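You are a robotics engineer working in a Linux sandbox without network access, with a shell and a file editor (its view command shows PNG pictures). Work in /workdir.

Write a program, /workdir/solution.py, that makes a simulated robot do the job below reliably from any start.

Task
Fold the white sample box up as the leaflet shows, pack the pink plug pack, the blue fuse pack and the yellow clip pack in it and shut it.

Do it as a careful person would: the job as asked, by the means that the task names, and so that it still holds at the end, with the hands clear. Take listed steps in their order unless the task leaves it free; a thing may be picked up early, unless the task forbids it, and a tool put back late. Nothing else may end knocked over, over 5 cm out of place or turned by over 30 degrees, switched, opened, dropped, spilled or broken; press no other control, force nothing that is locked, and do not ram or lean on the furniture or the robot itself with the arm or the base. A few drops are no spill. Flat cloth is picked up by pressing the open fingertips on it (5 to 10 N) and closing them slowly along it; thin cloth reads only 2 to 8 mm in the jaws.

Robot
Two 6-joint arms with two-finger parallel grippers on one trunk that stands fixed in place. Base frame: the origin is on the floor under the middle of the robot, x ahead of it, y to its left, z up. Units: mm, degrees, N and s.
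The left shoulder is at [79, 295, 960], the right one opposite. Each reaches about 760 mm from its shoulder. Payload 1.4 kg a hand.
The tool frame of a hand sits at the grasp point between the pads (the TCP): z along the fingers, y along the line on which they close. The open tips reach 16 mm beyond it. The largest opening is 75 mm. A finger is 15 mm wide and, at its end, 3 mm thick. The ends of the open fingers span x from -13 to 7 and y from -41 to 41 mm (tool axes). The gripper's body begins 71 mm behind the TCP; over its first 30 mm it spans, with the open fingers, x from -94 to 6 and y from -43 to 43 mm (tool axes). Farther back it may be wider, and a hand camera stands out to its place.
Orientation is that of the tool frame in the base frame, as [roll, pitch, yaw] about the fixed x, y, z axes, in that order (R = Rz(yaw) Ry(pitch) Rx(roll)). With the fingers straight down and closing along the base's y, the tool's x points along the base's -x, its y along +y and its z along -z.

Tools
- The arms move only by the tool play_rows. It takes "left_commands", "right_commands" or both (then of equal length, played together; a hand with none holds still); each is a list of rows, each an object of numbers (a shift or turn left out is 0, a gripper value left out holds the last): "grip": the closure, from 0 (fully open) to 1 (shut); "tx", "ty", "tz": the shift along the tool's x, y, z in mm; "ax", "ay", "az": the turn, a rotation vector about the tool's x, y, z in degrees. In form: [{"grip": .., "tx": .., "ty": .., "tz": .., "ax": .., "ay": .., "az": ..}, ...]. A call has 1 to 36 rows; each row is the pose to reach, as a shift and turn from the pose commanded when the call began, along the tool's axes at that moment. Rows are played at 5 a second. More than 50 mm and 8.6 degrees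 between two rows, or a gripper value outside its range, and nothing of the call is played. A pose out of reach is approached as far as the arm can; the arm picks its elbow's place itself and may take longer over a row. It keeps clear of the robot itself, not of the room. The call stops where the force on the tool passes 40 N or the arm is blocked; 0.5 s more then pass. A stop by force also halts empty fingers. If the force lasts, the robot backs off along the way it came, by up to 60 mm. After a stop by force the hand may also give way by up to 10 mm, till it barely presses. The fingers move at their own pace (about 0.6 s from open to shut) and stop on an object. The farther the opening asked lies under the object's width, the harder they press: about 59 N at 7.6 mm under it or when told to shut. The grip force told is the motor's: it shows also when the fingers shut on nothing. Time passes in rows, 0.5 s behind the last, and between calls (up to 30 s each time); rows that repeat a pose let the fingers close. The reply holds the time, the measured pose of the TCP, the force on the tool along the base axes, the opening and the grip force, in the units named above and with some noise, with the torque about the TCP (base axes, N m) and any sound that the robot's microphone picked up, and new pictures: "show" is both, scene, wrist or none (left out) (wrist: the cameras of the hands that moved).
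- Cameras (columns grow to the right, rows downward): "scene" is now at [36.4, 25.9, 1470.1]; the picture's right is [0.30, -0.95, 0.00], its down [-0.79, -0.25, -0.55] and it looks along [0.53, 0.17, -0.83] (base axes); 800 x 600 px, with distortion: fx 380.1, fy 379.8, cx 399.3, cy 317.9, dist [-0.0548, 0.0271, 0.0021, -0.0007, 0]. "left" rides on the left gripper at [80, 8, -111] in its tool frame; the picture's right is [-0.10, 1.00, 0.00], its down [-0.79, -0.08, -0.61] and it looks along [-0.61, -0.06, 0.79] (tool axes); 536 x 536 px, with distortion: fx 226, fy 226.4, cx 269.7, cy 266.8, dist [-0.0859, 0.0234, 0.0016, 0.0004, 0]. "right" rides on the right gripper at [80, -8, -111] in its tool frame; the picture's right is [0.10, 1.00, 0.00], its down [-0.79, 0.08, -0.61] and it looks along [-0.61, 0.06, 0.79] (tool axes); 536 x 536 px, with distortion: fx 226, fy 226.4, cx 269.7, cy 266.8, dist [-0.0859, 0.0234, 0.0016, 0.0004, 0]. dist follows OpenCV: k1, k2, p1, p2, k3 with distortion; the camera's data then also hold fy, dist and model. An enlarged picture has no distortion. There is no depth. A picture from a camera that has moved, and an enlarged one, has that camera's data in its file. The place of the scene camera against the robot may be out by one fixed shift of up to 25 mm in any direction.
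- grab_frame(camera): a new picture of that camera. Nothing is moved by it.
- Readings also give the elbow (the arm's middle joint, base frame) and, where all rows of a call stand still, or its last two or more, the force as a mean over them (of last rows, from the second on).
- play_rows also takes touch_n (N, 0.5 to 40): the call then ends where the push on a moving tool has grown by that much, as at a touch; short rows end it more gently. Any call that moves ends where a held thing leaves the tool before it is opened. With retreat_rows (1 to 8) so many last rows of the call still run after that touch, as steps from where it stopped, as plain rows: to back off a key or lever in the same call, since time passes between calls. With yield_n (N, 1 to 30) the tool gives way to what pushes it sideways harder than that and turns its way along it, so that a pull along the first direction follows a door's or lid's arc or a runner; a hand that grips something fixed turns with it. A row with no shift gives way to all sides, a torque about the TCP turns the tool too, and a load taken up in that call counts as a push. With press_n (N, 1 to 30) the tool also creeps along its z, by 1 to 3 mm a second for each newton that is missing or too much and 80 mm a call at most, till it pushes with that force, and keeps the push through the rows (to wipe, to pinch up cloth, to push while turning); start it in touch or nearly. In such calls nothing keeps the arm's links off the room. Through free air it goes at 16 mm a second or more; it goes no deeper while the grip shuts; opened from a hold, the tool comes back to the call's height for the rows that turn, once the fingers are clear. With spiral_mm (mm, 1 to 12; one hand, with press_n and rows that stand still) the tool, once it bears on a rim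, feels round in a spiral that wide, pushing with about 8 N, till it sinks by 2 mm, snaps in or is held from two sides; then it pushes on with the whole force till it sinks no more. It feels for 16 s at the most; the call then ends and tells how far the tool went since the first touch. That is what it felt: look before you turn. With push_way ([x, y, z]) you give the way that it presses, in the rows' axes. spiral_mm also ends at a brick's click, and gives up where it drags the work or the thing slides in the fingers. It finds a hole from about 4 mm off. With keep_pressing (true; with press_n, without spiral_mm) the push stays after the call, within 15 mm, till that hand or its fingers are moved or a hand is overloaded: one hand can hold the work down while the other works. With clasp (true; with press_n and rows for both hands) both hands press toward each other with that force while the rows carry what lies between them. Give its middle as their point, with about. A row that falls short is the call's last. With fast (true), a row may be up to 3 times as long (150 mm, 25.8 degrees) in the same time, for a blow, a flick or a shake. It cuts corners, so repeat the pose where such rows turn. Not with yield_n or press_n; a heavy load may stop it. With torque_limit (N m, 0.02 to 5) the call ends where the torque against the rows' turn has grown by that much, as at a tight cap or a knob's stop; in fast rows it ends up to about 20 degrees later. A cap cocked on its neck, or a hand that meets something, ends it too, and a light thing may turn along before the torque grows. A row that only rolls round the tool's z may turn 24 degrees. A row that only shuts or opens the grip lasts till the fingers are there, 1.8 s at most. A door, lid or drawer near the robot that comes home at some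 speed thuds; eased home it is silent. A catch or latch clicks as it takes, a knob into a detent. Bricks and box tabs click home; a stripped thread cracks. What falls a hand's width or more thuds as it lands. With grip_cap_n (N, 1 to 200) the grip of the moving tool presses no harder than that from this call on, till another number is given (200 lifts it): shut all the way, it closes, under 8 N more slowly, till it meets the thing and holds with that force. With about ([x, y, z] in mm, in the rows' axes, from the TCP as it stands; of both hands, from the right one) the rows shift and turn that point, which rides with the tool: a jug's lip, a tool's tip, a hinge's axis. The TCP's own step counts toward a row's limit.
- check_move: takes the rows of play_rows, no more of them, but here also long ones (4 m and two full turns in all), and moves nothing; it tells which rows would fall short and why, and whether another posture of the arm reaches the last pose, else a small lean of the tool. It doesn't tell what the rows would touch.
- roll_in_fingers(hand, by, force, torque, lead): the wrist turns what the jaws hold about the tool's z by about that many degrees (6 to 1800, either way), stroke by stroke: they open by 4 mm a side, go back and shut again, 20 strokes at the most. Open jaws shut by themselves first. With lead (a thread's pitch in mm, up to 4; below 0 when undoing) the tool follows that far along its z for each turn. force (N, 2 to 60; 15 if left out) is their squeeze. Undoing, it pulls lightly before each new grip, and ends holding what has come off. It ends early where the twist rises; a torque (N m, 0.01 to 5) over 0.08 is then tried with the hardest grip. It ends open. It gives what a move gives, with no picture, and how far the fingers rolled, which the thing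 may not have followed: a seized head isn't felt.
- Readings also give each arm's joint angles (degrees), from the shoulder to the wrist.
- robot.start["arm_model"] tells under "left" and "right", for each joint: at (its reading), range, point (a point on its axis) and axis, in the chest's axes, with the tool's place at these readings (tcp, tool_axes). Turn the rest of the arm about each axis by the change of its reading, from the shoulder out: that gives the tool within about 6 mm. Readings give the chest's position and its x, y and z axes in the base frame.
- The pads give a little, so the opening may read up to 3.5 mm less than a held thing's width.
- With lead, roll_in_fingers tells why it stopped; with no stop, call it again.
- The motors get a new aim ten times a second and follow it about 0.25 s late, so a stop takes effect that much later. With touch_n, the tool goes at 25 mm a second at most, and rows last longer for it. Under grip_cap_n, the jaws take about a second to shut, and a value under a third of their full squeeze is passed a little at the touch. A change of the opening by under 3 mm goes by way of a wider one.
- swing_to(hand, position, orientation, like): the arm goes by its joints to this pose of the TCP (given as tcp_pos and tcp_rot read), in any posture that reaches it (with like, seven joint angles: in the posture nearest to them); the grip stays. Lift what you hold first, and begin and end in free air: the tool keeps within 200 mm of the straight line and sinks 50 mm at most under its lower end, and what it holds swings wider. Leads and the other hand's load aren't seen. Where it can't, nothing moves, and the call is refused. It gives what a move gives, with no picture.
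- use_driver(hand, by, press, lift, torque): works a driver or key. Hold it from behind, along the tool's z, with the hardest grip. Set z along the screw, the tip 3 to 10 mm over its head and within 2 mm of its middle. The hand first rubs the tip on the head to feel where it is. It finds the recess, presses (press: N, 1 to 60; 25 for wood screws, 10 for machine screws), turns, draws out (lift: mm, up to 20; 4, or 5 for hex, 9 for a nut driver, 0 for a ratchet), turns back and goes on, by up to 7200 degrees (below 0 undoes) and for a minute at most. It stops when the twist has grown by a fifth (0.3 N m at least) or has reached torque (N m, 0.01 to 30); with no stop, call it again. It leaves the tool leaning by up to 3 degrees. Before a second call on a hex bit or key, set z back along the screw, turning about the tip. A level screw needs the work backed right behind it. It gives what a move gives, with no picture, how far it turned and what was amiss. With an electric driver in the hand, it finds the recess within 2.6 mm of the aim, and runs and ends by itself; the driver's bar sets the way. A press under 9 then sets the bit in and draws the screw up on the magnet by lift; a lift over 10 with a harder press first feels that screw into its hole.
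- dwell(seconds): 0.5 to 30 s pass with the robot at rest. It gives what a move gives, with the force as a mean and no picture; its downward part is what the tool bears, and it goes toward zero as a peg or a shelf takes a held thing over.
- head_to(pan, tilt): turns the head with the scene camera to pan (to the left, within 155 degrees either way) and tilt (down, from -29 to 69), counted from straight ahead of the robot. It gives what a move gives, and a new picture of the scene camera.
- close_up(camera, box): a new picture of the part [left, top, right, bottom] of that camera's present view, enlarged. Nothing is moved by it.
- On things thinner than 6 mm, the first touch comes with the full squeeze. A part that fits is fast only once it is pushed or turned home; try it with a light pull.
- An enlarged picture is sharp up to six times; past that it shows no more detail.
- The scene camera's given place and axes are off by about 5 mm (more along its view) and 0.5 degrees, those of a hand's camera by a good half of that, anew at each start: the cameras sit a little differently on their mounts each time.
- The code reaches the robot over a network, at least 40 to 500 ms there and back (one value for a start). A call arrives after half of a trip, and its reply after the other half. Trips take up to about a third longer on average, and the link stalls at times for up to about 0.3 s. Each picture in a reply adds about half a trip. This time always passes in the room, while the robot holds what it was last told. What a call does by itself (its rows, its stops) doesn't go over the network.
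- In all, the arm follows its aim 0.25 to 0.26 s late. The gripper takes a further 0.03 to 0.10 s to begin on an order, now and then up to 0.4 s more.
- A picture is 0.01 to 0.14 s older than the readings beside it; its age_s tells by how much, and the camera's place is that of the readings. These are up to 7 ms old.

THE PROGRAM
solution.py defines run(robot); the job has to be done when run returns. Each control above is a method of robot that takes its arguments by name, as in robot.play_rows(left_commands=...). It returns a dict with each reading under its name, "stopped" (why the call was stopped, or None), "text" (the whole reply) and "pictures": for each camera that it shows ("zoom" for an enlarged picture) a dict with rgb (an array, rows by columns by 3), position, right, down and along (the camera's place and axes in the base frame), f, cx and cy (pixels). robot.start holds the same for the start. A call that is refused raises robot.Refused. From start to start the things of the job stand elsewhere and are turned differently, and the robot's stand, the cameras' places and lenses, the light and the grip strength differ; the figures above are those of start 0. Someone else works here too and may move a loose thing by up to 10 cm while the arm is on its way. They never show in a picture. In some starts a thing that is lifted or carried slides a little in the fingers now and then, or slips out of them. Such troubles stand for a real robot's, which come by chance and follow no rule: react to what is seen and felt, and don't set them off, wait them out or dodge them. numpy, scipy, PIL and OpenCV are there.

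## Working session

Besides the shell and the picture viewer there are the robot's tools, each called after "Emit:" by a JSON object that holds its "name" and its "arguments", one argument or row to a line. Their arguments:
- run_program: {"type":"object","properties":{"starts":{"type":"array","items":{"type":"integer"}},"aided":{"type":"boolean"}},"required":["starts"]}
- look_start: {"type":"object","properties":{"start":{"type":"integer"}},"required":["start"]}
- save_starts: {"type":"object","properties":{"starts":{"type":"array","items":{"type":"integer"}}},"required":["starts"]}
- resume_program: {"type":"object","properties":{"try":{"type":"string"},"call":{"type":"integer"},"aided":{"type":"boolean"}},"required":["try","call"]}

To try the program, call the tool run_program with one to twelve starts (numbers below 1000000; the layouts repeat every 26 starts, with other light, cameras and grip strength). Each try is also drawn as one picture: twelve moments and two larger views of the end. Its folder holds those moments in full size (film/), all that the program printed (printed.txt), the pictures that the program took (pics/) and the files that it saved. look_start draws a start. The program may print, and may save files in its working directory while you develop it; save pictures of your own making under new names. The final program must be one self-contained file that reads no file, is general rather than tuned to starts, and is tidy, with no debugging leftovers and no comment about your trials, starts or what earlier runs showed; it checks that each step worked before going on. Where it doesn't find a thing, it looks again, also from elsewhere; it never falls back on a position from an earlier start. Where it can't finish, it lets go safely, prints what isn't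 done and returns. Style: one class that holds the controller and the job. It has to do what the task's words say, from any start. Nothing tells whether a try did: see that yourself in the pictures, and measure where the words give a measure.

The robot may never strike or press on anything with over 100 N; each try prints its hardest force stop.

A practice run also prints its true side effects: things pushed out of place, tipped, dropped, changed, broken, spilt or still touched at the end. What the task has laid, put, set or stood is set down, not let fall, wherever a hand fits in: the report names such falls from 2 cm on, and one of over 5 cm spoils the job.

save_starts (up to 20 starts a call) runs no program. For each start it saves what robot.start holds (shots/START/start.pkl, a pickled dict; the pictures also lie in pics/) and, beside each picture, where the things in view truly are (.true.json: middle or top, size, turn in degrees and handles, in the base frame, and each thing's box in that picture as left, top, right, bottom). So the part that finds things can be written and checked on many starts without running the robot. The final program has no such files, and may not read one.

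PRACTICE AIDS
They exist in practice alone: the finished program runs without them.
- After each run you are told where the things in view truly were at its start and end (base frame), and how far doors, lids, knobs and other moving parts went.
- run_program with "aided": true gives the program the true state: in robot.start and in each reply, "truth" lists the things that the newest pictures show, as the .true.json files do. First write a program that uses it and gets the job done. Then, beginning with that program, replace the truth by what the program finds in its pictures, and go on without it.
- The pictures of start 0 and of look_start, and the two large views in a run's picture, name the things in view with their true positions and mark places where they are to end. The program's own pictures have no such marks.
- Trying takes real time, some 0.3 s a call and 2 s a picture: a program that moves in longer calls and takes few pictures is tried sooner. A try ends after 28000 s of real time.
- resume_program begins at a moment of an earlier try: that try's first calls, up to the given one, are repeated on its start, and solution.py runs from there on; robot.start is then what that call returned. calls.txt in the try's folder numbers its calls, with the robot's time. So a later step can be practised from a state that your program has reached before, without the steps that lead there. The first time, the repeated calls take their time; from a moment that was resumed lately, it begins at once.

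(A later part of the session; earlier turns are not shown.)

```bash
cd /workdir && ./lg | cut -c1-190 | head -40
```

```text
/workdir/runs/031_start7
# 58 press left aim [ 30.8  35.5 -43.7] at [65.4 22.6  3.5] F [-1.  -0.3 14.2] gap 26/33 
# rot err [ 2.2 -0.6 -0.4  0.1  0.7  0.4] [-0.21, -0.36, 0.0]
# 62 roll w 32.3 left aim [-20.6  65.6 -66.1] at [61.9 25.6 -1.9] F [ 3.3 -1.3 13.7] gap 36/72 FS=14.7 | box [366.0, 50.0, 752.0] -4.0 tilt 0
# [-0.08, -0.09, 0.03] 95.8
# 64 off left aim [68. 20. 15.] at [67.8 20.6 17.3] F [-3.5  2.1  0.2] gap 34/34 FS=14.7 | box [357.0, 51.0, 752.0] -3.0 tilt 0
# 66 press left aim [ 17.   39.2 -64.7] at [63.7 21.   2.7] F [-0.6 -0.4 22.6] gap 26/34 
# rot err [ 0.7 -2.2  0.5  0.2  0.3  0.4] [-0.16, -0.17, 0.07]
# 70 roll w 37.8 left aim [-54.9  81.9 -85.3] at [60.  25.2 -1.3] F [ 1.4 -2.5 26.2] gap 35/92 FS=43.5 back=0.8 front=0.9 FW=0.8 | box [363.0, 49.0, 751.0] -2.0 tilt 0
# [0.0, 0.36, 0.05] 109.8
# 72 off left aim [68. 20. 15.] at [66.6 18.7 16.5] F [-3.1  1.3  0. ] gap 32/34 FS=17.3 front=0.9 FW=0.8 | box [362.0, 49.0, 751.0] -2.0 tilt 0
# saved 73 
```

```bash
cd /workdir && ls && wc -l src/*.py && cat src/00_head.py
```

```text
ba.pkl
ba.py
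ba2.py
build.py
core.py
dev.py
exp
kin.py
lg
mont.py
pics
runs
shots
solution.py
src
start0
stiff.py
wm
  106 src/00_head.py
  149 src/10_arm.py
  207 src/20_see.py
   69 src/90_dev.py
  531 total
"""Fold the white sample box, pack the three packs in it and shut it.

Frames: "base" is the robot's; "table" lies in the table top where the flat blank was first seen; "box" rides
on the underside of the box's floor, with y toward the lid and z up. Units are mm, degrees and N.
"""
import cv2
import numpy as np
from numpy.linalg import inv, norm
from scipy.ndimage import map_coordinates
from scipy.optimize import least_squares
from scipy.spatial.transform import Rotation

HANDS = ("left", "right")

# The arm's links, and its joints' ranges from the shoulder to the wrist.
SHOULDER_OUT, UPPER_ARM, FOREARM, ELBOW_BEND, WRIST_LINK = 20.0, 264.0, 252.2, 13.76, 74.0
WRIST_TO_TCP = np.array([44.0, 0.0, 166.3])
JOINT_LOW = np.array([-140.0, -88.0, 16.0, -88.0, -88.0, -118.0])
JOINT_HIGH = np.array([140.0, 118.0, 175.0, 88.0, 88.0, 118.0])
JOINT_STIFFNESS = np.array([70.0, 70.0, 45.0, 12.5, 10.5, 10.5])  # N m / rad
DOWN = np.diag([-1.0, 1.0, -1.0])
FULL_OPENING = 75.0

# The blank: each panel's parent, a point on its crease, the crease's axis, and its outline when flat.
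CARD = 3.0
PANELS = {
    "floor": (None, (0, 0), (1, 0), [(-71.5, -61.5), (71.5, -61.5), (71.5, 61.5), (-71.5, 61.5)]),
    "front": ("floor", (0, -61.5), (-1, 0), [(-72.8, -61.5), (-72.8, -104.6), (72.8, -104.6), (72.8, -61.5)]),
    "rim": ("front", (0, -104.6), (-1, 0), [(-68.7, -104.6), (-68.7, -111.3), (68.7, -111.3), (68.7, -104.6)]),
    "inner": ("rim", (0, -111.3), (-1, 0),
              [(-68.7, -111.3), (-66, -151.1), (-56.7, -151.1), (-54.7, -154), (-23.7, -154), (-21.7, -151.1),
               (21.7, -151.1), (23.7, -154), (54.7, -154), (56.7, -151.1), (66, -151.1), (68.7, -111.3)]),
    "back": ("floor", (0, 61.5), (1, 0), [(71.5, 61.5), (71.5, 104.7), (-71.5, 104.7), (-71.5, 61.5)]),
    "lid": ("back", (0, 104.7), (1, 0), [(67, 104.7), (67, 217.6), (-67, 217.6), (-67, 104.7)]),
    "flap": ("lid", (0, 217.6), (1, 0), [(62.3, 217.6), (50.7, 252), (-50.7, 252), (-62.3, 217.6)]),
}
for _side, _s in (("far", 1), ("near", -1)):
    for _name, _parent, _point, _axis, _outline in (
            ("side", "floor", (71.5, 0), (0, -1), [(71.5, -58.2), (114.5, -58.2), (114.5, 58.2), (71.5, 58.2)]),
            ("front ear", _side + " side", (94, -58.2), (-1, 0),
             [(75.6, -58.2), (75.6, -113), (103, -113), (112.6, -93), (112.6, -58.2)]),
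            ("back ear", _side + " side", (94, 58.2), (1, 0),
             [(112.6, 58.2), (112.6, 88), (103, 108.4), (75.6, 108.4), (75.6, 58.2)]),
            ("wing", "lid", (67, 161), (0, -1),
             [(67, 111), (74, 112.7), (80, 116.8), (87, 123.7), (94, 134.7), (102, 149), (102, 197.2), (67, 210.2)])):
        PANELS[_side + " " + _name] = (_parent, (_s * _point[0], _point[1]), (_axis[0], _s * _axis[1]),
                                       [(_s * x, y) for x, y in _outline][::_s])
SLOTS = [[(x, -56.5), (x, -52), (x + 37, -52), (x + 37, -56.5)] for x in (-57.5, 20.5)]


class Stuck(Exception):
    """A step that could not be done."""


def turn(axes, angles):
    return Rotation.from_euler(axes, angles, degrees=True).as_matrix()


def pose(position=(0, 0, 0), rotation=np.eye(3)):
    position, rotation = np.asarray(position, float), np.asarray(rotation, float)
    matrix = np.zeros(np.broadcast_shapes(position.shape[:-1], rotation.shape[:-2]) + (4, 4))
    matrix[..., :3, :3], matrix[..., :3, 3], matrix[..., 3, 3] = rotation, position, 1.0
    return matrix


def from_step(step):
    """The pose of a shift and a rotation vector."""
    step = np.array(step, float)
    return pose(step[..., :3], Rotation.from_rotvec(step[..., 3:], degrees=True).as_matrix())


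def to_step(matrix):
    return np.concatenate([matrix[..., :3, 3], Rotation.from_matrix(matrix[..., :3, :3]).as_rotvec(degrees=True)], -1)


def apply(matrix, points):
    return np.asarray(points, float) @ matrix[:3, :3].T + matrix[:3, 3]


def unit(vectors):
    vectors = np.asarray(vectors, float)
    return vectors / np.maximum(norm(vectors, axis=-1, keepdims=True), 1e-9)


class BoxJob:
    """The controller and the job."""

    def __init__(self, robot):
        self.robot = robot
        self.reading = robot.start
        chest = np.array(robot.start["chest position"])
        self.shoulder = {h: chest + [*robot.start["arm_model"][h]["point"][0][:2], 0.0] for h in HANDS}
        self.command = {h: self.read_pose(h) for h in HANDS}
        self.opening = {h: FULL_OPENING for h in HANDS}
        self.joint_error = {h: np.zeros(6) for h in HANDS}
        self.arm_base = {h: pose() for h in HANDS}
        self.mount = {h: inv(self.read_pose(h)) @ self.camera_pose(robot.start["pictures"][h]) for h in HANDS}
        self.mount_error = {h: np.zeros(6) for h in HANDS}
        self.sightings = {h: [] for h in HANDS}
        self.tip_rays = {}
        self.scene = robot.start["pictures"]["scene"]
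        self.scene_base = pose()
        self.table = pose()
        self.box = pose()
        self.angle = dict.fromkeys(PANELS, 0.0)
```

```bash
cd /workdir && cat src/10_arm.py
```

```text
    # ---------------------------------------------------------------- the arms

    def read_pose(self, hand):
        return pose(self.reading[hand + "_tcp_pos"], turn("xyz", self.reading[hand + "_tcp_rot"]))

    def forward(self, hand, joints):
        """The tool's pose in the base frame at these joint angles."""
        q = np.radians(joints)
        upper, fore, wrist = q[..., 1], q[..., 1] + q[..., 2] - np.radians(ELBOW_BEND), q[..., 1:4].sum(-1)
        out = SHOULDER_OUT + UPPER_ARM * np.sin(upper) + FOREARM * np.sin(fore) + WRIST_LINK * np.sin(wrist)
        up = UPPER_ARM * np.cos(upper) + FOREARM * np.cos(fore) + WRIST_LINK * np.cos(wrist)
        rotation = (Rotation.from_euler("ZYX", np.stack([q[..., 0], wrist, q[..., 4]], -1))
                    * Rotation.from_rotvec(q[..., 5:] * [0, 0, 1])).as_matrix()
        centre = self.shoulder[hand] + np.stack([out * np.cos(q[..., 0]), out * np.sin(q[..., 0]), up], -1)
        return pose(centre + rotation @ WRIST_TO_TCP, rotation)

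    def inverse(self, hand, poses):
        """The joint angles for poses in the base frame; out of reach, the elbow leaves its range."""
        x, z = poses[..., :3, 0], poses[..., :3, 2]
        centre = poses[..., :3, 3] - poses[..., :3, :3] @ WRIST_TO_TCP - self.shoulder[hand]
        swing = np.arctan2(centre[..., 1], centre[..., 0])
        radial = np.stack([np.cos(swing), np.sin(swing), 0 * swing], -1)
        across = np.cross([0, 0, 1], radial)
        wrist = np.arctan2((z * radial).sum(-1), z[..., 2]) % (2 * np.pi)
        lean = -np.arcsin(np.clip((z * across).sum(-1), -1, 1))
        unrolled = unit(np.cross(across, z))
        roll = np.arctan2((np.cross(unrolled, x) * z).sum(-1), (unrolled * x).sum(-1))
        out = (centre * radial).sum(-1) - SHOULDER_OUT - WRIST_LINK * np.sin(wrist)
        up = centre[..., 2] - WRIST_LINK * np.cos(wrist)
        bend = np.arccos(np.clip((out ** 2 + up ** 2 - UPPER_ARM ** 2 - FOREARM ** 2) / (2 * UPPER_ARM * FOREARM), -1, 1))
        upper = np.arctan2(out, up) - np.arctan2(FOREARM * np.sin(bend), UPPER_ARM + FOREARM * np.cos(bend))
        elbow = bend + np.radians(ELBOW_BEND)
        return np.degrees(np.stack([swing, upper, elbow, wrist - upper - elbow, lean, roll], -1))

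    def true_pose(self, hand, read):
        """Where the tool truly is in the table frame when the motors read this pose."""
        return self.arm_base[hand] @ self.forward(hand, self.inverse(hand, read) + self.joint_error[hand])

    def joints_for(self, hand, poses):
        return self.inverse(hand, inv(self.arm_base[hand]) @ poses) - self.joint_error[hand]

    def joint_room(self, hand, poses):
        """How many degrees the tightest joint has left at poses in the table frame."""
        joints = self.joints_for(hand, poses)
        return np.minimum(joints - JOINT_LOW, JOINT_HIGH - joints).min(-1)

    def where(self, hand):
        return self.true_pose(hand, self.read_pose(hand))

    def aim(self, hand):
        return self.true_pose(hand, self.command[hand])

    def force(self, hand):
        """The force on the tool along the box's axes."""
        force = self.reading.get(hand + "_mean force") or self.reading[hand + "_wrist_force"]
        return (self.table @ self.box)[:3, :3].T @ force

    def pushing(self, hand, tool, force):
        """The pose to ask for so that the soft arm stays at a pose and pushes with a force, all in the box frame."""
        joints = self.joints_for(hand, self.box @ tool)
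        frame = inv(self.box) @ self.arm_base[hand]
        nudged = frame @ self.forward(hand, joints + np.vstack([np.zeros(6), np.eye(6)]) * 0.01)
        tips = nudged[:, :3, 3] + 16 * nudged[:, :3, 2]
        torques = (tips[1:] - tips[0]) @ force / 1000 / np.radians(0.01)
        return frame @ self.forward(hand, joints + np.degrees(torques / JOINT_STIFFNESS))

    @staticmethod
    def finger_balls(opening):
        """Balls (x, y, z, radius in the tool frame) that fill the two fingers."""
        balls = []
        for back in (1.4, 5, 10, 16, 23, 31, 40, 50, 61, 74):
            radius = np.interp(back, (0, 28, 55, 75), (1.35, 3.3, 8.5, 12))
            edge = np.interp(back, (0, 61, 72), (-6, -66, -92))
            for x in np.linspace(7 - radius, edge + radius, 3 + int(back / 14)):
                balls += [(x, s * (opening / 2 + radius), 16 - back, radius) for s in (-1, 1)]
        return np.array(balls)

    def bulk(self, hand, tools, opening):
        """Centres and radii of balls that fill a hand and its forearm, for tool poses in the box frame."""
        balls = [(x, y, -86, 17) for x in (-79, -56, -32, -9) for y in (-28, 0, 28)]
        balls += [(-44, 0, -115, 31), (-44, 0, -140, 31), (-44, 0, -166, 36), (88, 9 if hand == "left" else -9, -122, 20)]
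        balls = np.vstack([self.finger_balls(opening), balls, [(x, 0, -128, 11) for x in range(-5, 70, 17)]])
        centres = balls[:, :3] @ np.swapaxes(tools[..., :3, :3], -1, -2) + tools[..., None, :3, 3]
        q = np.radians(self.inverse(hand, inv(self.arm_base[hand]) @ self.box @ tools))[..., None, :]
        upper, fore, wrist = q[..., 1], q[..., 1] + q[..., 2] - np.radians(ELBOW_BEND), q[..., 1:4].sum(-1)
        along, down, out, radii = np.array([(1, 1, 45, 36), (1, 0.5, 35, 32), (1, 0, 0, 42), (0.8, 0, 0, 40),
                                            (0.6, 0, 0, 40), (0.4, 0, 0, 40)]).T
        reach = (SHOULDER_OUT + UPPER_ARM * np.sin(upper) + along * FOREARM * np.sin(fore)
                 + down * WRIST_LINK * np.sin(wrist) - out * np.cos(wrist))
        up = (UPPER_ARM * np.cos(upper) + along * FOREARM * np.cos(fore)
              + down * WRIST_LINK * np.cos(wrist) + out * np.sin(wrist))
        arm = self.shoulder[hand] + np.stack([reach * np.cos(q[..., 0]), reach * np.sin(q[..., 0]), up], -1)
        return np.concatenate([centres, apply(inv(self.box) @ self.arm_base[hand], arm)], -2), np.r_[balls[:, 3], radii]

    @staticmethod
    def gap(one, other):
        """The least distance between two sets of balls; the first may hold many poses."""
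        (a, ra), (b, rb) = one, other
        squares = (a ** 2).sum(-1)[..., None] + (b ** 2).sum(-1) - 2 * a @ b.T
        return (np.sqrt(np.maximum(squares, 0)) - rb - ra[:, None]).min((-1, -2))

    @staticmethod
    def spread(start, poses, step, angle=7.0):
        """Poses along straight lines through the given ones, at most a row apart."""
        rows = []
        for goal in poses:
            whole = to_step(inv(start) @ goal)
            count = max(1, int(np.ceil(max(norm(whole[:3]) / step, norm(whole[3:]) / angle) - 0.05)))
            rows += list(start @ from_step(np.outer(np.arange(1, count + 1) / count, whole)))
            start = goal
        return rows

    def play(self, paths, step=30.0, opening=None, rest=0, **options):
        """Lead the hands through poses in the table frame; True if the call was not stopped."""
        opening = opening or {}
        rows = {}
        for hand, poses in paths.items():
            joints = self.joints_for(hand, np.array(self.spread(self.aim(hand), poses, step) or [self.aim(hand)]))
            reachable = self.forward(hand, np.clip(joints, JOINT_LOW + 0.5, JOINT_HIGH - 0.5))
            rows[hand] = self.spread(self.command[hand], reachable, 46.0, 8.0)
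        count = max(map(len, rows.values())) + rest
        rows = {h: np.array(poses + poses[-1:] * (count - len(poses))) for h, poses in rows.items()}
        self.opening.update(opening)
        for first in range(0, count, 36):
            commands = {}
            for hand, poses in rows.items():
                steps = to_step(inv(self.command[hand]) @ poses[first:first + 36])
                grip = {"grip": 1 - opening[hand] / FULL_OPENING} if hand in opening else {}
                commands[hand + "_commands"] = [dict(zip(("tx", "ty", "tz", "ax", "ay", "az"), s.tolist()), **grip)
                                                for s in steps]
            self.reading = self.robot.play_rows(**commands, **options)
            for hand, poses in rows.items():
                cut_short = self.reading["stopped"] or hand + " hand out of reach" in self.reading["text"]
                self.command[hand] = self.read_pose(hand) if cut_short else poses[first:first + 36][-1]
            if self.reading["stopped"]:
                return False
        return True

    def move(self, hand, poses, step=30.0, opening=None, rest=0, **options):
        """Lead one hand through poses in the box frame."""
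        return self.play({hand: [self.box @ p for p in poses]}, step,
                         None if opening is None else {hand: opening}, rest, **options)

    def swing(self, hand, goal):
        """Go by the joints to a pose in the base frame."""
        angles = Rotation.from_matrix(goal[:3, :3]).as_euler("xyz", degrees=True)
        self.reading = self.robot.swing_to(hand=hand, position=goal[:3, 3].tolist(), orientation=angles.tolist())
        self.command[hand] = self.read_pose(hand) if self.reading["stopped"] else goal
```

```bash
cd /workdir && cat src/20_see.py src/90_dev.py build.py
```

```text
    # ---------------------------------------------------------------- the cameras

    @staticmethod
    def camera_pose(picture):
        axes = np.array([picture["right"], picture["down"], picture["along"]], float).T
        return pose(picture["position"], Rotation.from_matrix(axes).as_matrix())

    @staticmethod
    def project(picture, camera, points):
        local = (np.asarray(points, float) - camera[:3, 3]) @ camera[:3, :3]
        depth = np.maximum(local[..., 2], 0.35 * norm(local, axis=-1))
        x, y = local[..., 0] / depth, local[..., 1] / depth
        if picture.get("dist") is not None:
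            k1, k2, p1, p2, k3 = picture["dist"]
            r2 = x * x + y * y
            k = 1 + r2 * (k1 + r2 * (k2 + r2 * k3))
            x, y = x * k + 2 * p1 * x * y + p2 * (r2 + 2 * x * x), y * k + p1 * (r2 + 2 * y * y) + 2 * p2 * x * y
        return np.stack([picture["f"] * x + picture["cx"], picture.get("fy", picture["f"]) * y + picture["cy"]], -1)

    @staticmethod
    def whiteness(picture, blur):
        return cv2.GaussianBlur(np.asarray(picture["rgb"]).min(2).astype(np.float32), (0, 0), blur)

    @staticmethod
    def sample(image, pixels):
        return map_coordinates(image, [pixels[..., 1], pixels[..., 0]], order=1, mode="nearest")

    def top_view(self, picture, camera, image, xs, ys, height):
        """The image as seen from straight above on a level plane: rows along y, columns along x."""
        x, y = np.meshgrid(xs, ys)
        pixels = self.project(picture, camera, np.stack([x, y, np.full(x.shape, height)], -1)).astype(np.float32)
        return cv2.remap(image, pixels[..., 0], pixels[..., 1], cv2.INTER_LINEAR)

    def enlarge(self, points):
        """An enlarged scene picture that holds these points of the table frame, and its camera in that frame."""
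        pixels = self.project(self.scene, self.scene_base @ self.camera_pose(self.scene), points)
        size = np.array(self.scene["rgb"].shape[1::-1])
        half = size * np.clip((np.ptp(pixels, axis=0) / size).max() * 0.55, 1 / 12, 0.5)
        middle = np.clip((pixels.min(0) + pixels.max(0)) / 2, half, size - half)
        reply = self.robot.close_up(camera="scene", box=[int(v) for v in (*(middle - half), *(middle + half))])
        picture = reply["pictures"]["zoom"]
        return picture, self.scene_base @ self.camera_pose(picture)

    def hand_view(self, hand):
        """A picture of a hand's camera, and that camera in the table frame."""
        picture = self.robot.grab_frame(camera=hand)["pictures"][hand]
        read = self.camera_pose(picture) @ inv(self.mount[hand])
        return picture, self.true_pose(hand, read) @ self.mount[hand] @ from_step(self.mount_error[hand])

    # ---------------------------------------------------------------- finding the flat blank

    @staticmethod
    def blank_mask(xs, ys, yaw=0.0):
        """Which cells of a grid the flat blank covers."""
        mask = np.zeros((len(ys), len(xs)), np.uint8)
        for _, _, _, outline in PANELS.values():
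            corners = (np.array(outline) @ turn("z", yaw)[:2, :2].T - [xs[0], ys[0]]) / (xs[1] - xs[0])
            cv2.fillPoly(mask, [np.round(corners * 16).astype(np.int32)], 1, shift=4)
        return mask

    @staticmethod
    def rim_points(outline, spacing):
        """Points along an outline, and their outward normals."""
        corners = np.c_[outline, np.zeros(len(outline))]
        points, normals = [], []
        for a, b in zip(corners, np.roll(corners, -1, 0)):
            count = int(norm(b - a) / spacing)
            points += [a + (b - a) * (k + 0.5) / count for k in range(count)]
            normals += [np.cross(unit(b - a), [0, 0, 1])] * count
        return np.array(points), np.array(normals)

    def blank_edges(self):
        """The cut edges of the flat blank."""
        grid = np.arange(-300, 300, 0.5)
        mask = self.blank_mask(grid, grid)
        points, normals = map(np.vstack, zip(*[self.rim_points(p[3], 4.0) for p in PANELS.values()]))
        beyond = np.round((points + 1.5 * normals + 300) * 2).astype(int)
        cut = mask[beyond[:, 1], beyond[:, 0]] == 0
        return map(np.vstack, zip((points[cut], normals[cut]), *[self.rim_points(slot, 4.0) for slot in SLOTS]))

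    def search_blank(self, picture):
        """The blank's rough pose in the base frame, and how well its shape matches there."""
        camera, image = self.camera_pose(picture), self.whiteness(picture, 1.0)
        xs, ys, grid = np.arange(0, 1000, 6.0), np.arange(-700, 800, 6.0), np.arange(-282, 283, 6.0)
        heights = np.arange(600, 901, 30.0)
        views = [self.top_view(picture, camera, image, xs, ys, z) for z in heights]
        best = (0.0, None)
        for yaw in range(-60, 61, 4):
            inside = self.blank_mask(grid, grid, yaw)
            around = cv2.dilate(inside, np.ones((7, 7), np.uint8)) - inside
            rim = inside - cv2.erode(inside, np.ones((7, 7), np.uint8))
            kernel = (inside / inside.sum() + rim / rim.sum() - 2 * around / around.sum()).astype(np.float32) / 2
            for z, view in zip(heights, views):
                _, score, _, (col, row) = cv2.minMaxLoc(cv2.filter2D(view, -1, kernel, borderType=cv2.BORDER_REPLICATE))
                if score > best[0]:
                    best = (score, pose([xs[col], ys[row], z - CARD], turn("z", yaw)))
        return best

    def fit_blank(self, picture, camera, slack, on_hand=False):
        """The camera's pose against the flat blank, from a guess; also the share of its edges that were found."""
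        points, normals = self.blank_edges()
        size = np.array(picture["rgb"].shape[1::-1])

        def outline(guess, every=1):
            at, out = points[::every].copy(), normals[::every]
            at[:, 2] = np.where(((guess[:3, 3] - at) * out).sum(1) > 0, 0.0, CARD)
            pixels = self.project(picture, guess, at)
            along = unit(self.project(picture, guess, at + np.cross([0, 0, 0.5], out)) - pixels)
            seen = ((pixels > 6) & (pixels < size - 6)).all(1)
            if on_hand:
                seen &= ~self.behind_own_hand(picture, pixels)
            return at[seen], pixels[seen], along[seen, ::-1] * [-1, 1]

        def contrast(guess):
            _, pixels, out = outline(guess, 3)
            return np.clip(self.sample(soft, pixels - 5 * out) - self.sample(soft, pixels + 5 * out), -20, 80).sum()

        soft, sharp = self.whiteness(picture, 3.0), self.whiteness(picture, 0.7)
        tries = np.linspace(-slack, slack, 13)
        camera = max((camera @ from_step([0, 0, 0, x, y, z]) for x in tries for y in tries for z in (-3, 0, 3)),
                     key=contrast)
        for reach in (14, 10, 6, 3, 3):
            at, pixels, out = outline(camera)
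            offsets = np.arange(-reach, reach + 0.01, 0.25)
            line = pixels[:, None] + out[:, None] * offsets[:, None]
            fall = self.sample(sharp, line - out[:, None]) - self.sample(sharp, line + out[:, None])
            pick = (fall * np.exp(-(offsets / max(1.7 * reach, 12)) ** 2)).argmax(1)
            found = (fall.max(1) > 15) & (pick > 0) & (pick < len(offsets) - 1)
            if found.sum() < 40:
                return camera, 0.0
            edge = line[found, pick[found]]
            fit = least_squares(lambda s: ((self.project(picture, camera @ from_step(s), at[found]) - edge)
                                           * out[found]).sum(1), np.zeros(6), loss="cauchy", f_scale=reach / 6)
            camera = camera @ from_step(fit.x)
        return camera, (abs(fit.fun) < 1.5).sum() / len(at)

    @staticmethod
    def behind_own_hand(picture, pixels):
        """Which pixels of a hand's camera its own gripper may cover."""
        x, y = abs(pixels[..., 0] - picture["cx"]) / picture["f"], (pixels[..., 1] - picture["cy"]) / picture["f"]
        return (y > -0.19) & (x < 0.52 + y)

    def find_blank(self):
        """Find the flat blank with the scene camera and lay the table frame on it."""
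        for pan, tilt in ((8, 58), (35, 58), (-25, 58), (8, 42)):
            self.reading = self.robot.head_to(pan=pan, tilt=tilt)
            self.scene = self.reading["pictures"]["scene"]
            score, guess = self.search_blank(self.scene)
            if score < 15:
                continue
            self.scene_base = inv(guess)
            picture, camera = self.enlarge([(x, y, 0) for x in (-125, 125) for y in (-165, 260)])
            camera, share = self.fit_blank(picture, camera, 1.2)
            if share > 0.6:
                self.scene_base = camera @ inv(self.camera_pose(picture))
                seen = inv(self.scene_base)
                self.table = pose(seen[:3, 3], turn("z", np.degrees(np.arctan2(seen[1, 0], seen[0, 0]))))
                self.arm_base = {h: inv(self.table) for h in HANDS}
                return
        raise Stuck("the flat box was not found")

    # ---------------------------------------------------------------- learning where the hands truly are

    def sight_fingertips(self, hand):
        """Note the rays from a hand's camera to its open fingertips, seen against the white card."""
        view = self.robot.start["pictures"][hand]
        half = self.reading[hand + "_gripper_width"] / 2 + 1.4
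        tips = np.array([[6.5, -half, 15.5], [6.5, half, 15.5]])
        middle = self.project(view, self.mount[hand], tips).mean(0)
        reply = self.robot.close_up(camera=hand, box=[int(v) for v in (*(middle - 85), *(middle + 85))])
        picture = reply["pictures"]["zoom"]
        image, rays = self.whiteness(picture, 0.7), []
        for u, v in self.project(picture, self.mount[hand], tips):
            cols, rows = np.arange(u - 40, u + 40, 0.25), np.arange(v - 40, v + 50, 0.25)
            patch = self.sample(image, np.stack(np.meshgrid(cols, rows), -1))
            dark, light = np.percentile(patch, (3, 70))
            _, labels, stats, _ = cv2.connectedComponentsWithStats((patch < (dark + light) / 2).astype(np.uint8))
            finger = 1 + stats[1:, cv2.CC_STAT_AREA].argmax()
            top = stats[finger, cv2.CC_STAT_TOP]
            across = cols[labels[min(top + 32, len(rows) - 1)] == finger]
            if top == 0 or light - dark < 40 or not 32 <= len(across) <= 100:
                return False
            rays.append([(across.mean() - picture["cx"]) / picture["f"], (rows[top] - picture["cy"]) / picture["f"]])
        self.tip_rays[hand] = tips, np.array(rays)
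        return True

    def fit_arm(self, hand):
        """Fit the errors of an arm's joints, base and camera mount to all its sightings of the blank."""
        reads, cameras = map(np.array, zip(*self.sightings[hand]))
        joints = self.inverse(hand, reads)
        usual = np.array([0.7, 0.7, 1, 4, 4, 4, 20, 20, 20, 0.6, 0.6, 1.2, 2.5, 2.5, 2.5, 0.3, 0.3, 0.3])
        shoulder = pose(self.shoulder[hand])

        def misfit(scaled):
            errors = scaled * usual
            self.joint_error[hand], self.mount_error[hand] = errors[:6], errors[12:]
            self.arm_base[hand] = inv(self.table) @ shoulder @ from_step(errors[6:12]) @ inv(shoulder)
            tool_in_camera = inv(self.mount[hand] @ from_step(errors[12:]))
            tools = self.arm_base[hand] @ self.forward(hand, joints + errors[:6])
            parts = [(to_step(inv(tools) @ cameras @ tool_in_camera) / [1, 1, 1, 0.3, 0.3, 0.3]).ravel(), scaled]
            if hand in self.tip_rays:
                tips = apply(tool_in_camera, self.tip_rays[hand][0])
                parts.append((tips[:, :2] / tips[:, 2:] - self.tip_rays[hand][1]).ravel() / 0.001)
            return np.concatenate(parts)

        return misfit(least_squares(misfit, np.zeros(18), loss="soft_l1", f_scale=3.0).x)

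import pickle, base64, time
np.set_printoptions(precision=1,suppress=True,linewidth=200)
TN={'':'floor','front wall':'front','wall top':'rim','inner wall':'inner','back wall':'back','lid':'lid','lid flap':'flap'}
for a,b in (('left','near'),('right','far')):
    TN.update({a+' side':b+' side',a+' front ear':b+' front ear',a+' back ear':b+' back ear',a+' lid wing':b+' wing'})
def short(n): return ''.join(w[0] for w in n.split()).upper() if ' ' in n else n
class Spy:
    def __init__(s,r,n=0): s.r=r; s.n=n; s.start=r.start; s.Refused=r.Refused; s.truth={}; s.fresh={}; s.log=open('log.txt','w'); s.calls=[]
    def __getattr__(s,k):
        f=getattr(s.r,k)
        def g(**kw):
            s.n+=1
            r=f(**kw)
            for t in r.get('truth') or []:
                n=t['name']
                if n.startswith('white sample box') and n[17:] in TN: n=TN[n[17:]]
                s.truth[n]=t
            if r.get('truth'): s.fresh={TN.get(t['name'][17:]):t for t in r['truth'] if t['name'].startswith('white sample box')}
            odd=[l for l in r['text'].split('\n') if not l.startswith(('left_','right_','clock','chest','head')) and 'joints allow' not in l and 'an f, cx' not in l]
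            print(s.n,k,r.get('clock'),[ (np.array(r[h+'_wrist_force']).tolist(),r[h+'_gripper_width']) for h in HANDS if h+'_wrist_force' in r],odd,r.get('stopped') or '',file=s.log,flush=True)
            for c,p in (r.get('pictures') or {}).items(): p['call']=s.n
            return r
        return g
class Dev(BoxJob):
    def __init__(s,robot,state=None):
        if state:
            s.__dict__.update(pickle.loads(base64.b64decode(state))); s.robot=Spy(robot,s.ncall); s.reading=s.saved_reading
            s.scene['rgb']=np.zeros((600,800,3),np.uint8)
        else: super().__init__(Spy(robot))
    def state(s):
        d={k:v for k,v in s.__dict__.items() if k not in('robot','reading')}
        d['saved_reading']={k:v for k,v in s.reading.items() if k not in('pictures','truth')}; d['ncall']=s.robot.n
        d['scene']={k:v for k,v in s.scene.items() if k!='rgb'}
        return d
    def save(s,tag=''):
        s.reading=s.robot.dwell(seconds=0.5)
        pickle.dump(s.state(),open(f'state_{s.robot.n}.pkl','wb')); s.say('saved',s.robot.n,tag)
    def play(s,*a,**k):
        r=super().play(*a,**k)
        s.robot.calls.append((s.robot.n,dict(s.command),{k:v for k,v in s.reading.items() if k not in('pictures','truth','text')}))
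        pickle.dump(s.robot.calls,open('calls.pkl','wb')); return r
    def say(s,*a): print('#',*a,file=s.robot.log,flush=True)
    def tr(s):
        f=s.robot.fresh
        o=' '.join(f"{short(n)}={t['now']:.1f}" for n,t in f.items() if n and 'now' in t and abs(t['now'])>0.5)
        if 'floor' in f: t=f['floor']; o+=f" | box {t['centre']} {t['yaw']} tilt {t.get('tilt')}"
        return o
    def st(s,tag,h,pt=(0,0,16),cam=None):
        if cam: s.robot.grab_frame(camera=cam)
        B=inv(s.box)
        s.say(s.robot.n,tag,h,'aim',apply(B@s.aim(h),pt),'at',apply(B@s.where(h),pt),'F',s.force(h),'gap %.0f/%.0f'%tuple(s.gap(*[s.bulk(k,B@f(k),s.opening[k]) for k in HANDS]) for f in (s.where,s.aim)),s.tr() if cam else '')
    def snap(s,tag,c=(0,40,0),r=170):
        p,_=s.enlarge(apply(s.box,np.array(c)+np.array([[r*.7,0,0],[-r*.7,0,0],[0,r,0],[0,-r,0]])))
        cv2.imwrite(f'snap_{s.robot.n:03d}_{tag}.jpg',p['rgb'][...,::-1])
def tool(p,yaw=0,lx=0,ly=0,pt=(0,0,16)):
    R=Rotation.from_rotvec([-ly,lx,0],degrees=True).as_matrix()@turn('z',yaw)@DOWN
    return pose(np.array(p)-R@pt,R)
def at(p,R,pt): return pose(np.array(p)-R@pt,R)
def cheat(j):
    t=j.robot.truth['floor']
    if not hasattr(j,'t0'): j.t0=None
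    return t
def watch(j,h,p,tag,r=50):
    v=j.lens[h]; cam=j.where(h)@j.mount[h]@from_step(j.mount_error[h])
    u=np.clip(j.project(v,cam,apply(j.box,p)),r,535-r)
    z=j.robot.close_up(camera=h,box=[int(a) for a in (*(u-r),*(u+r))])['pictures']['zoom']
    cv2.imwrite(f'w_{j.robot.n:03d}_{tag}.jpg',z['rgb'][::-1,::-1,::-1])
def lens(j):
    j.lens={h:{k:v for k,v in j.robot.grab_frame(camera=h)['pictures'][h].items() if k!='rgb'} for h in HANDS}
import sys,glob,base64
parts=sorted(glob.glob('src/[0-8]*.py'))
src=''.join(open(p).read() for p in parts)
if len(sys.argv)>1:
    src+='\n'+open('src/90_dev.py').read()
    src+='\nSTATE=%r\n'%(base64.b64encode(open(sys.argv[2],'rb').read()).decode() if len(sys.argv)>2 else None)
    src+=open(sys.argv[1]).read()
else: src=src.rstrip()+'\n\n\ndef run(robot):\n    BoxJob(robot).run()\n'
compile(src,'solution.py','exec')
open('solution.py','w').write(src)
open('core.py','w').write(''.join(open(p).read() for p in parts))
```

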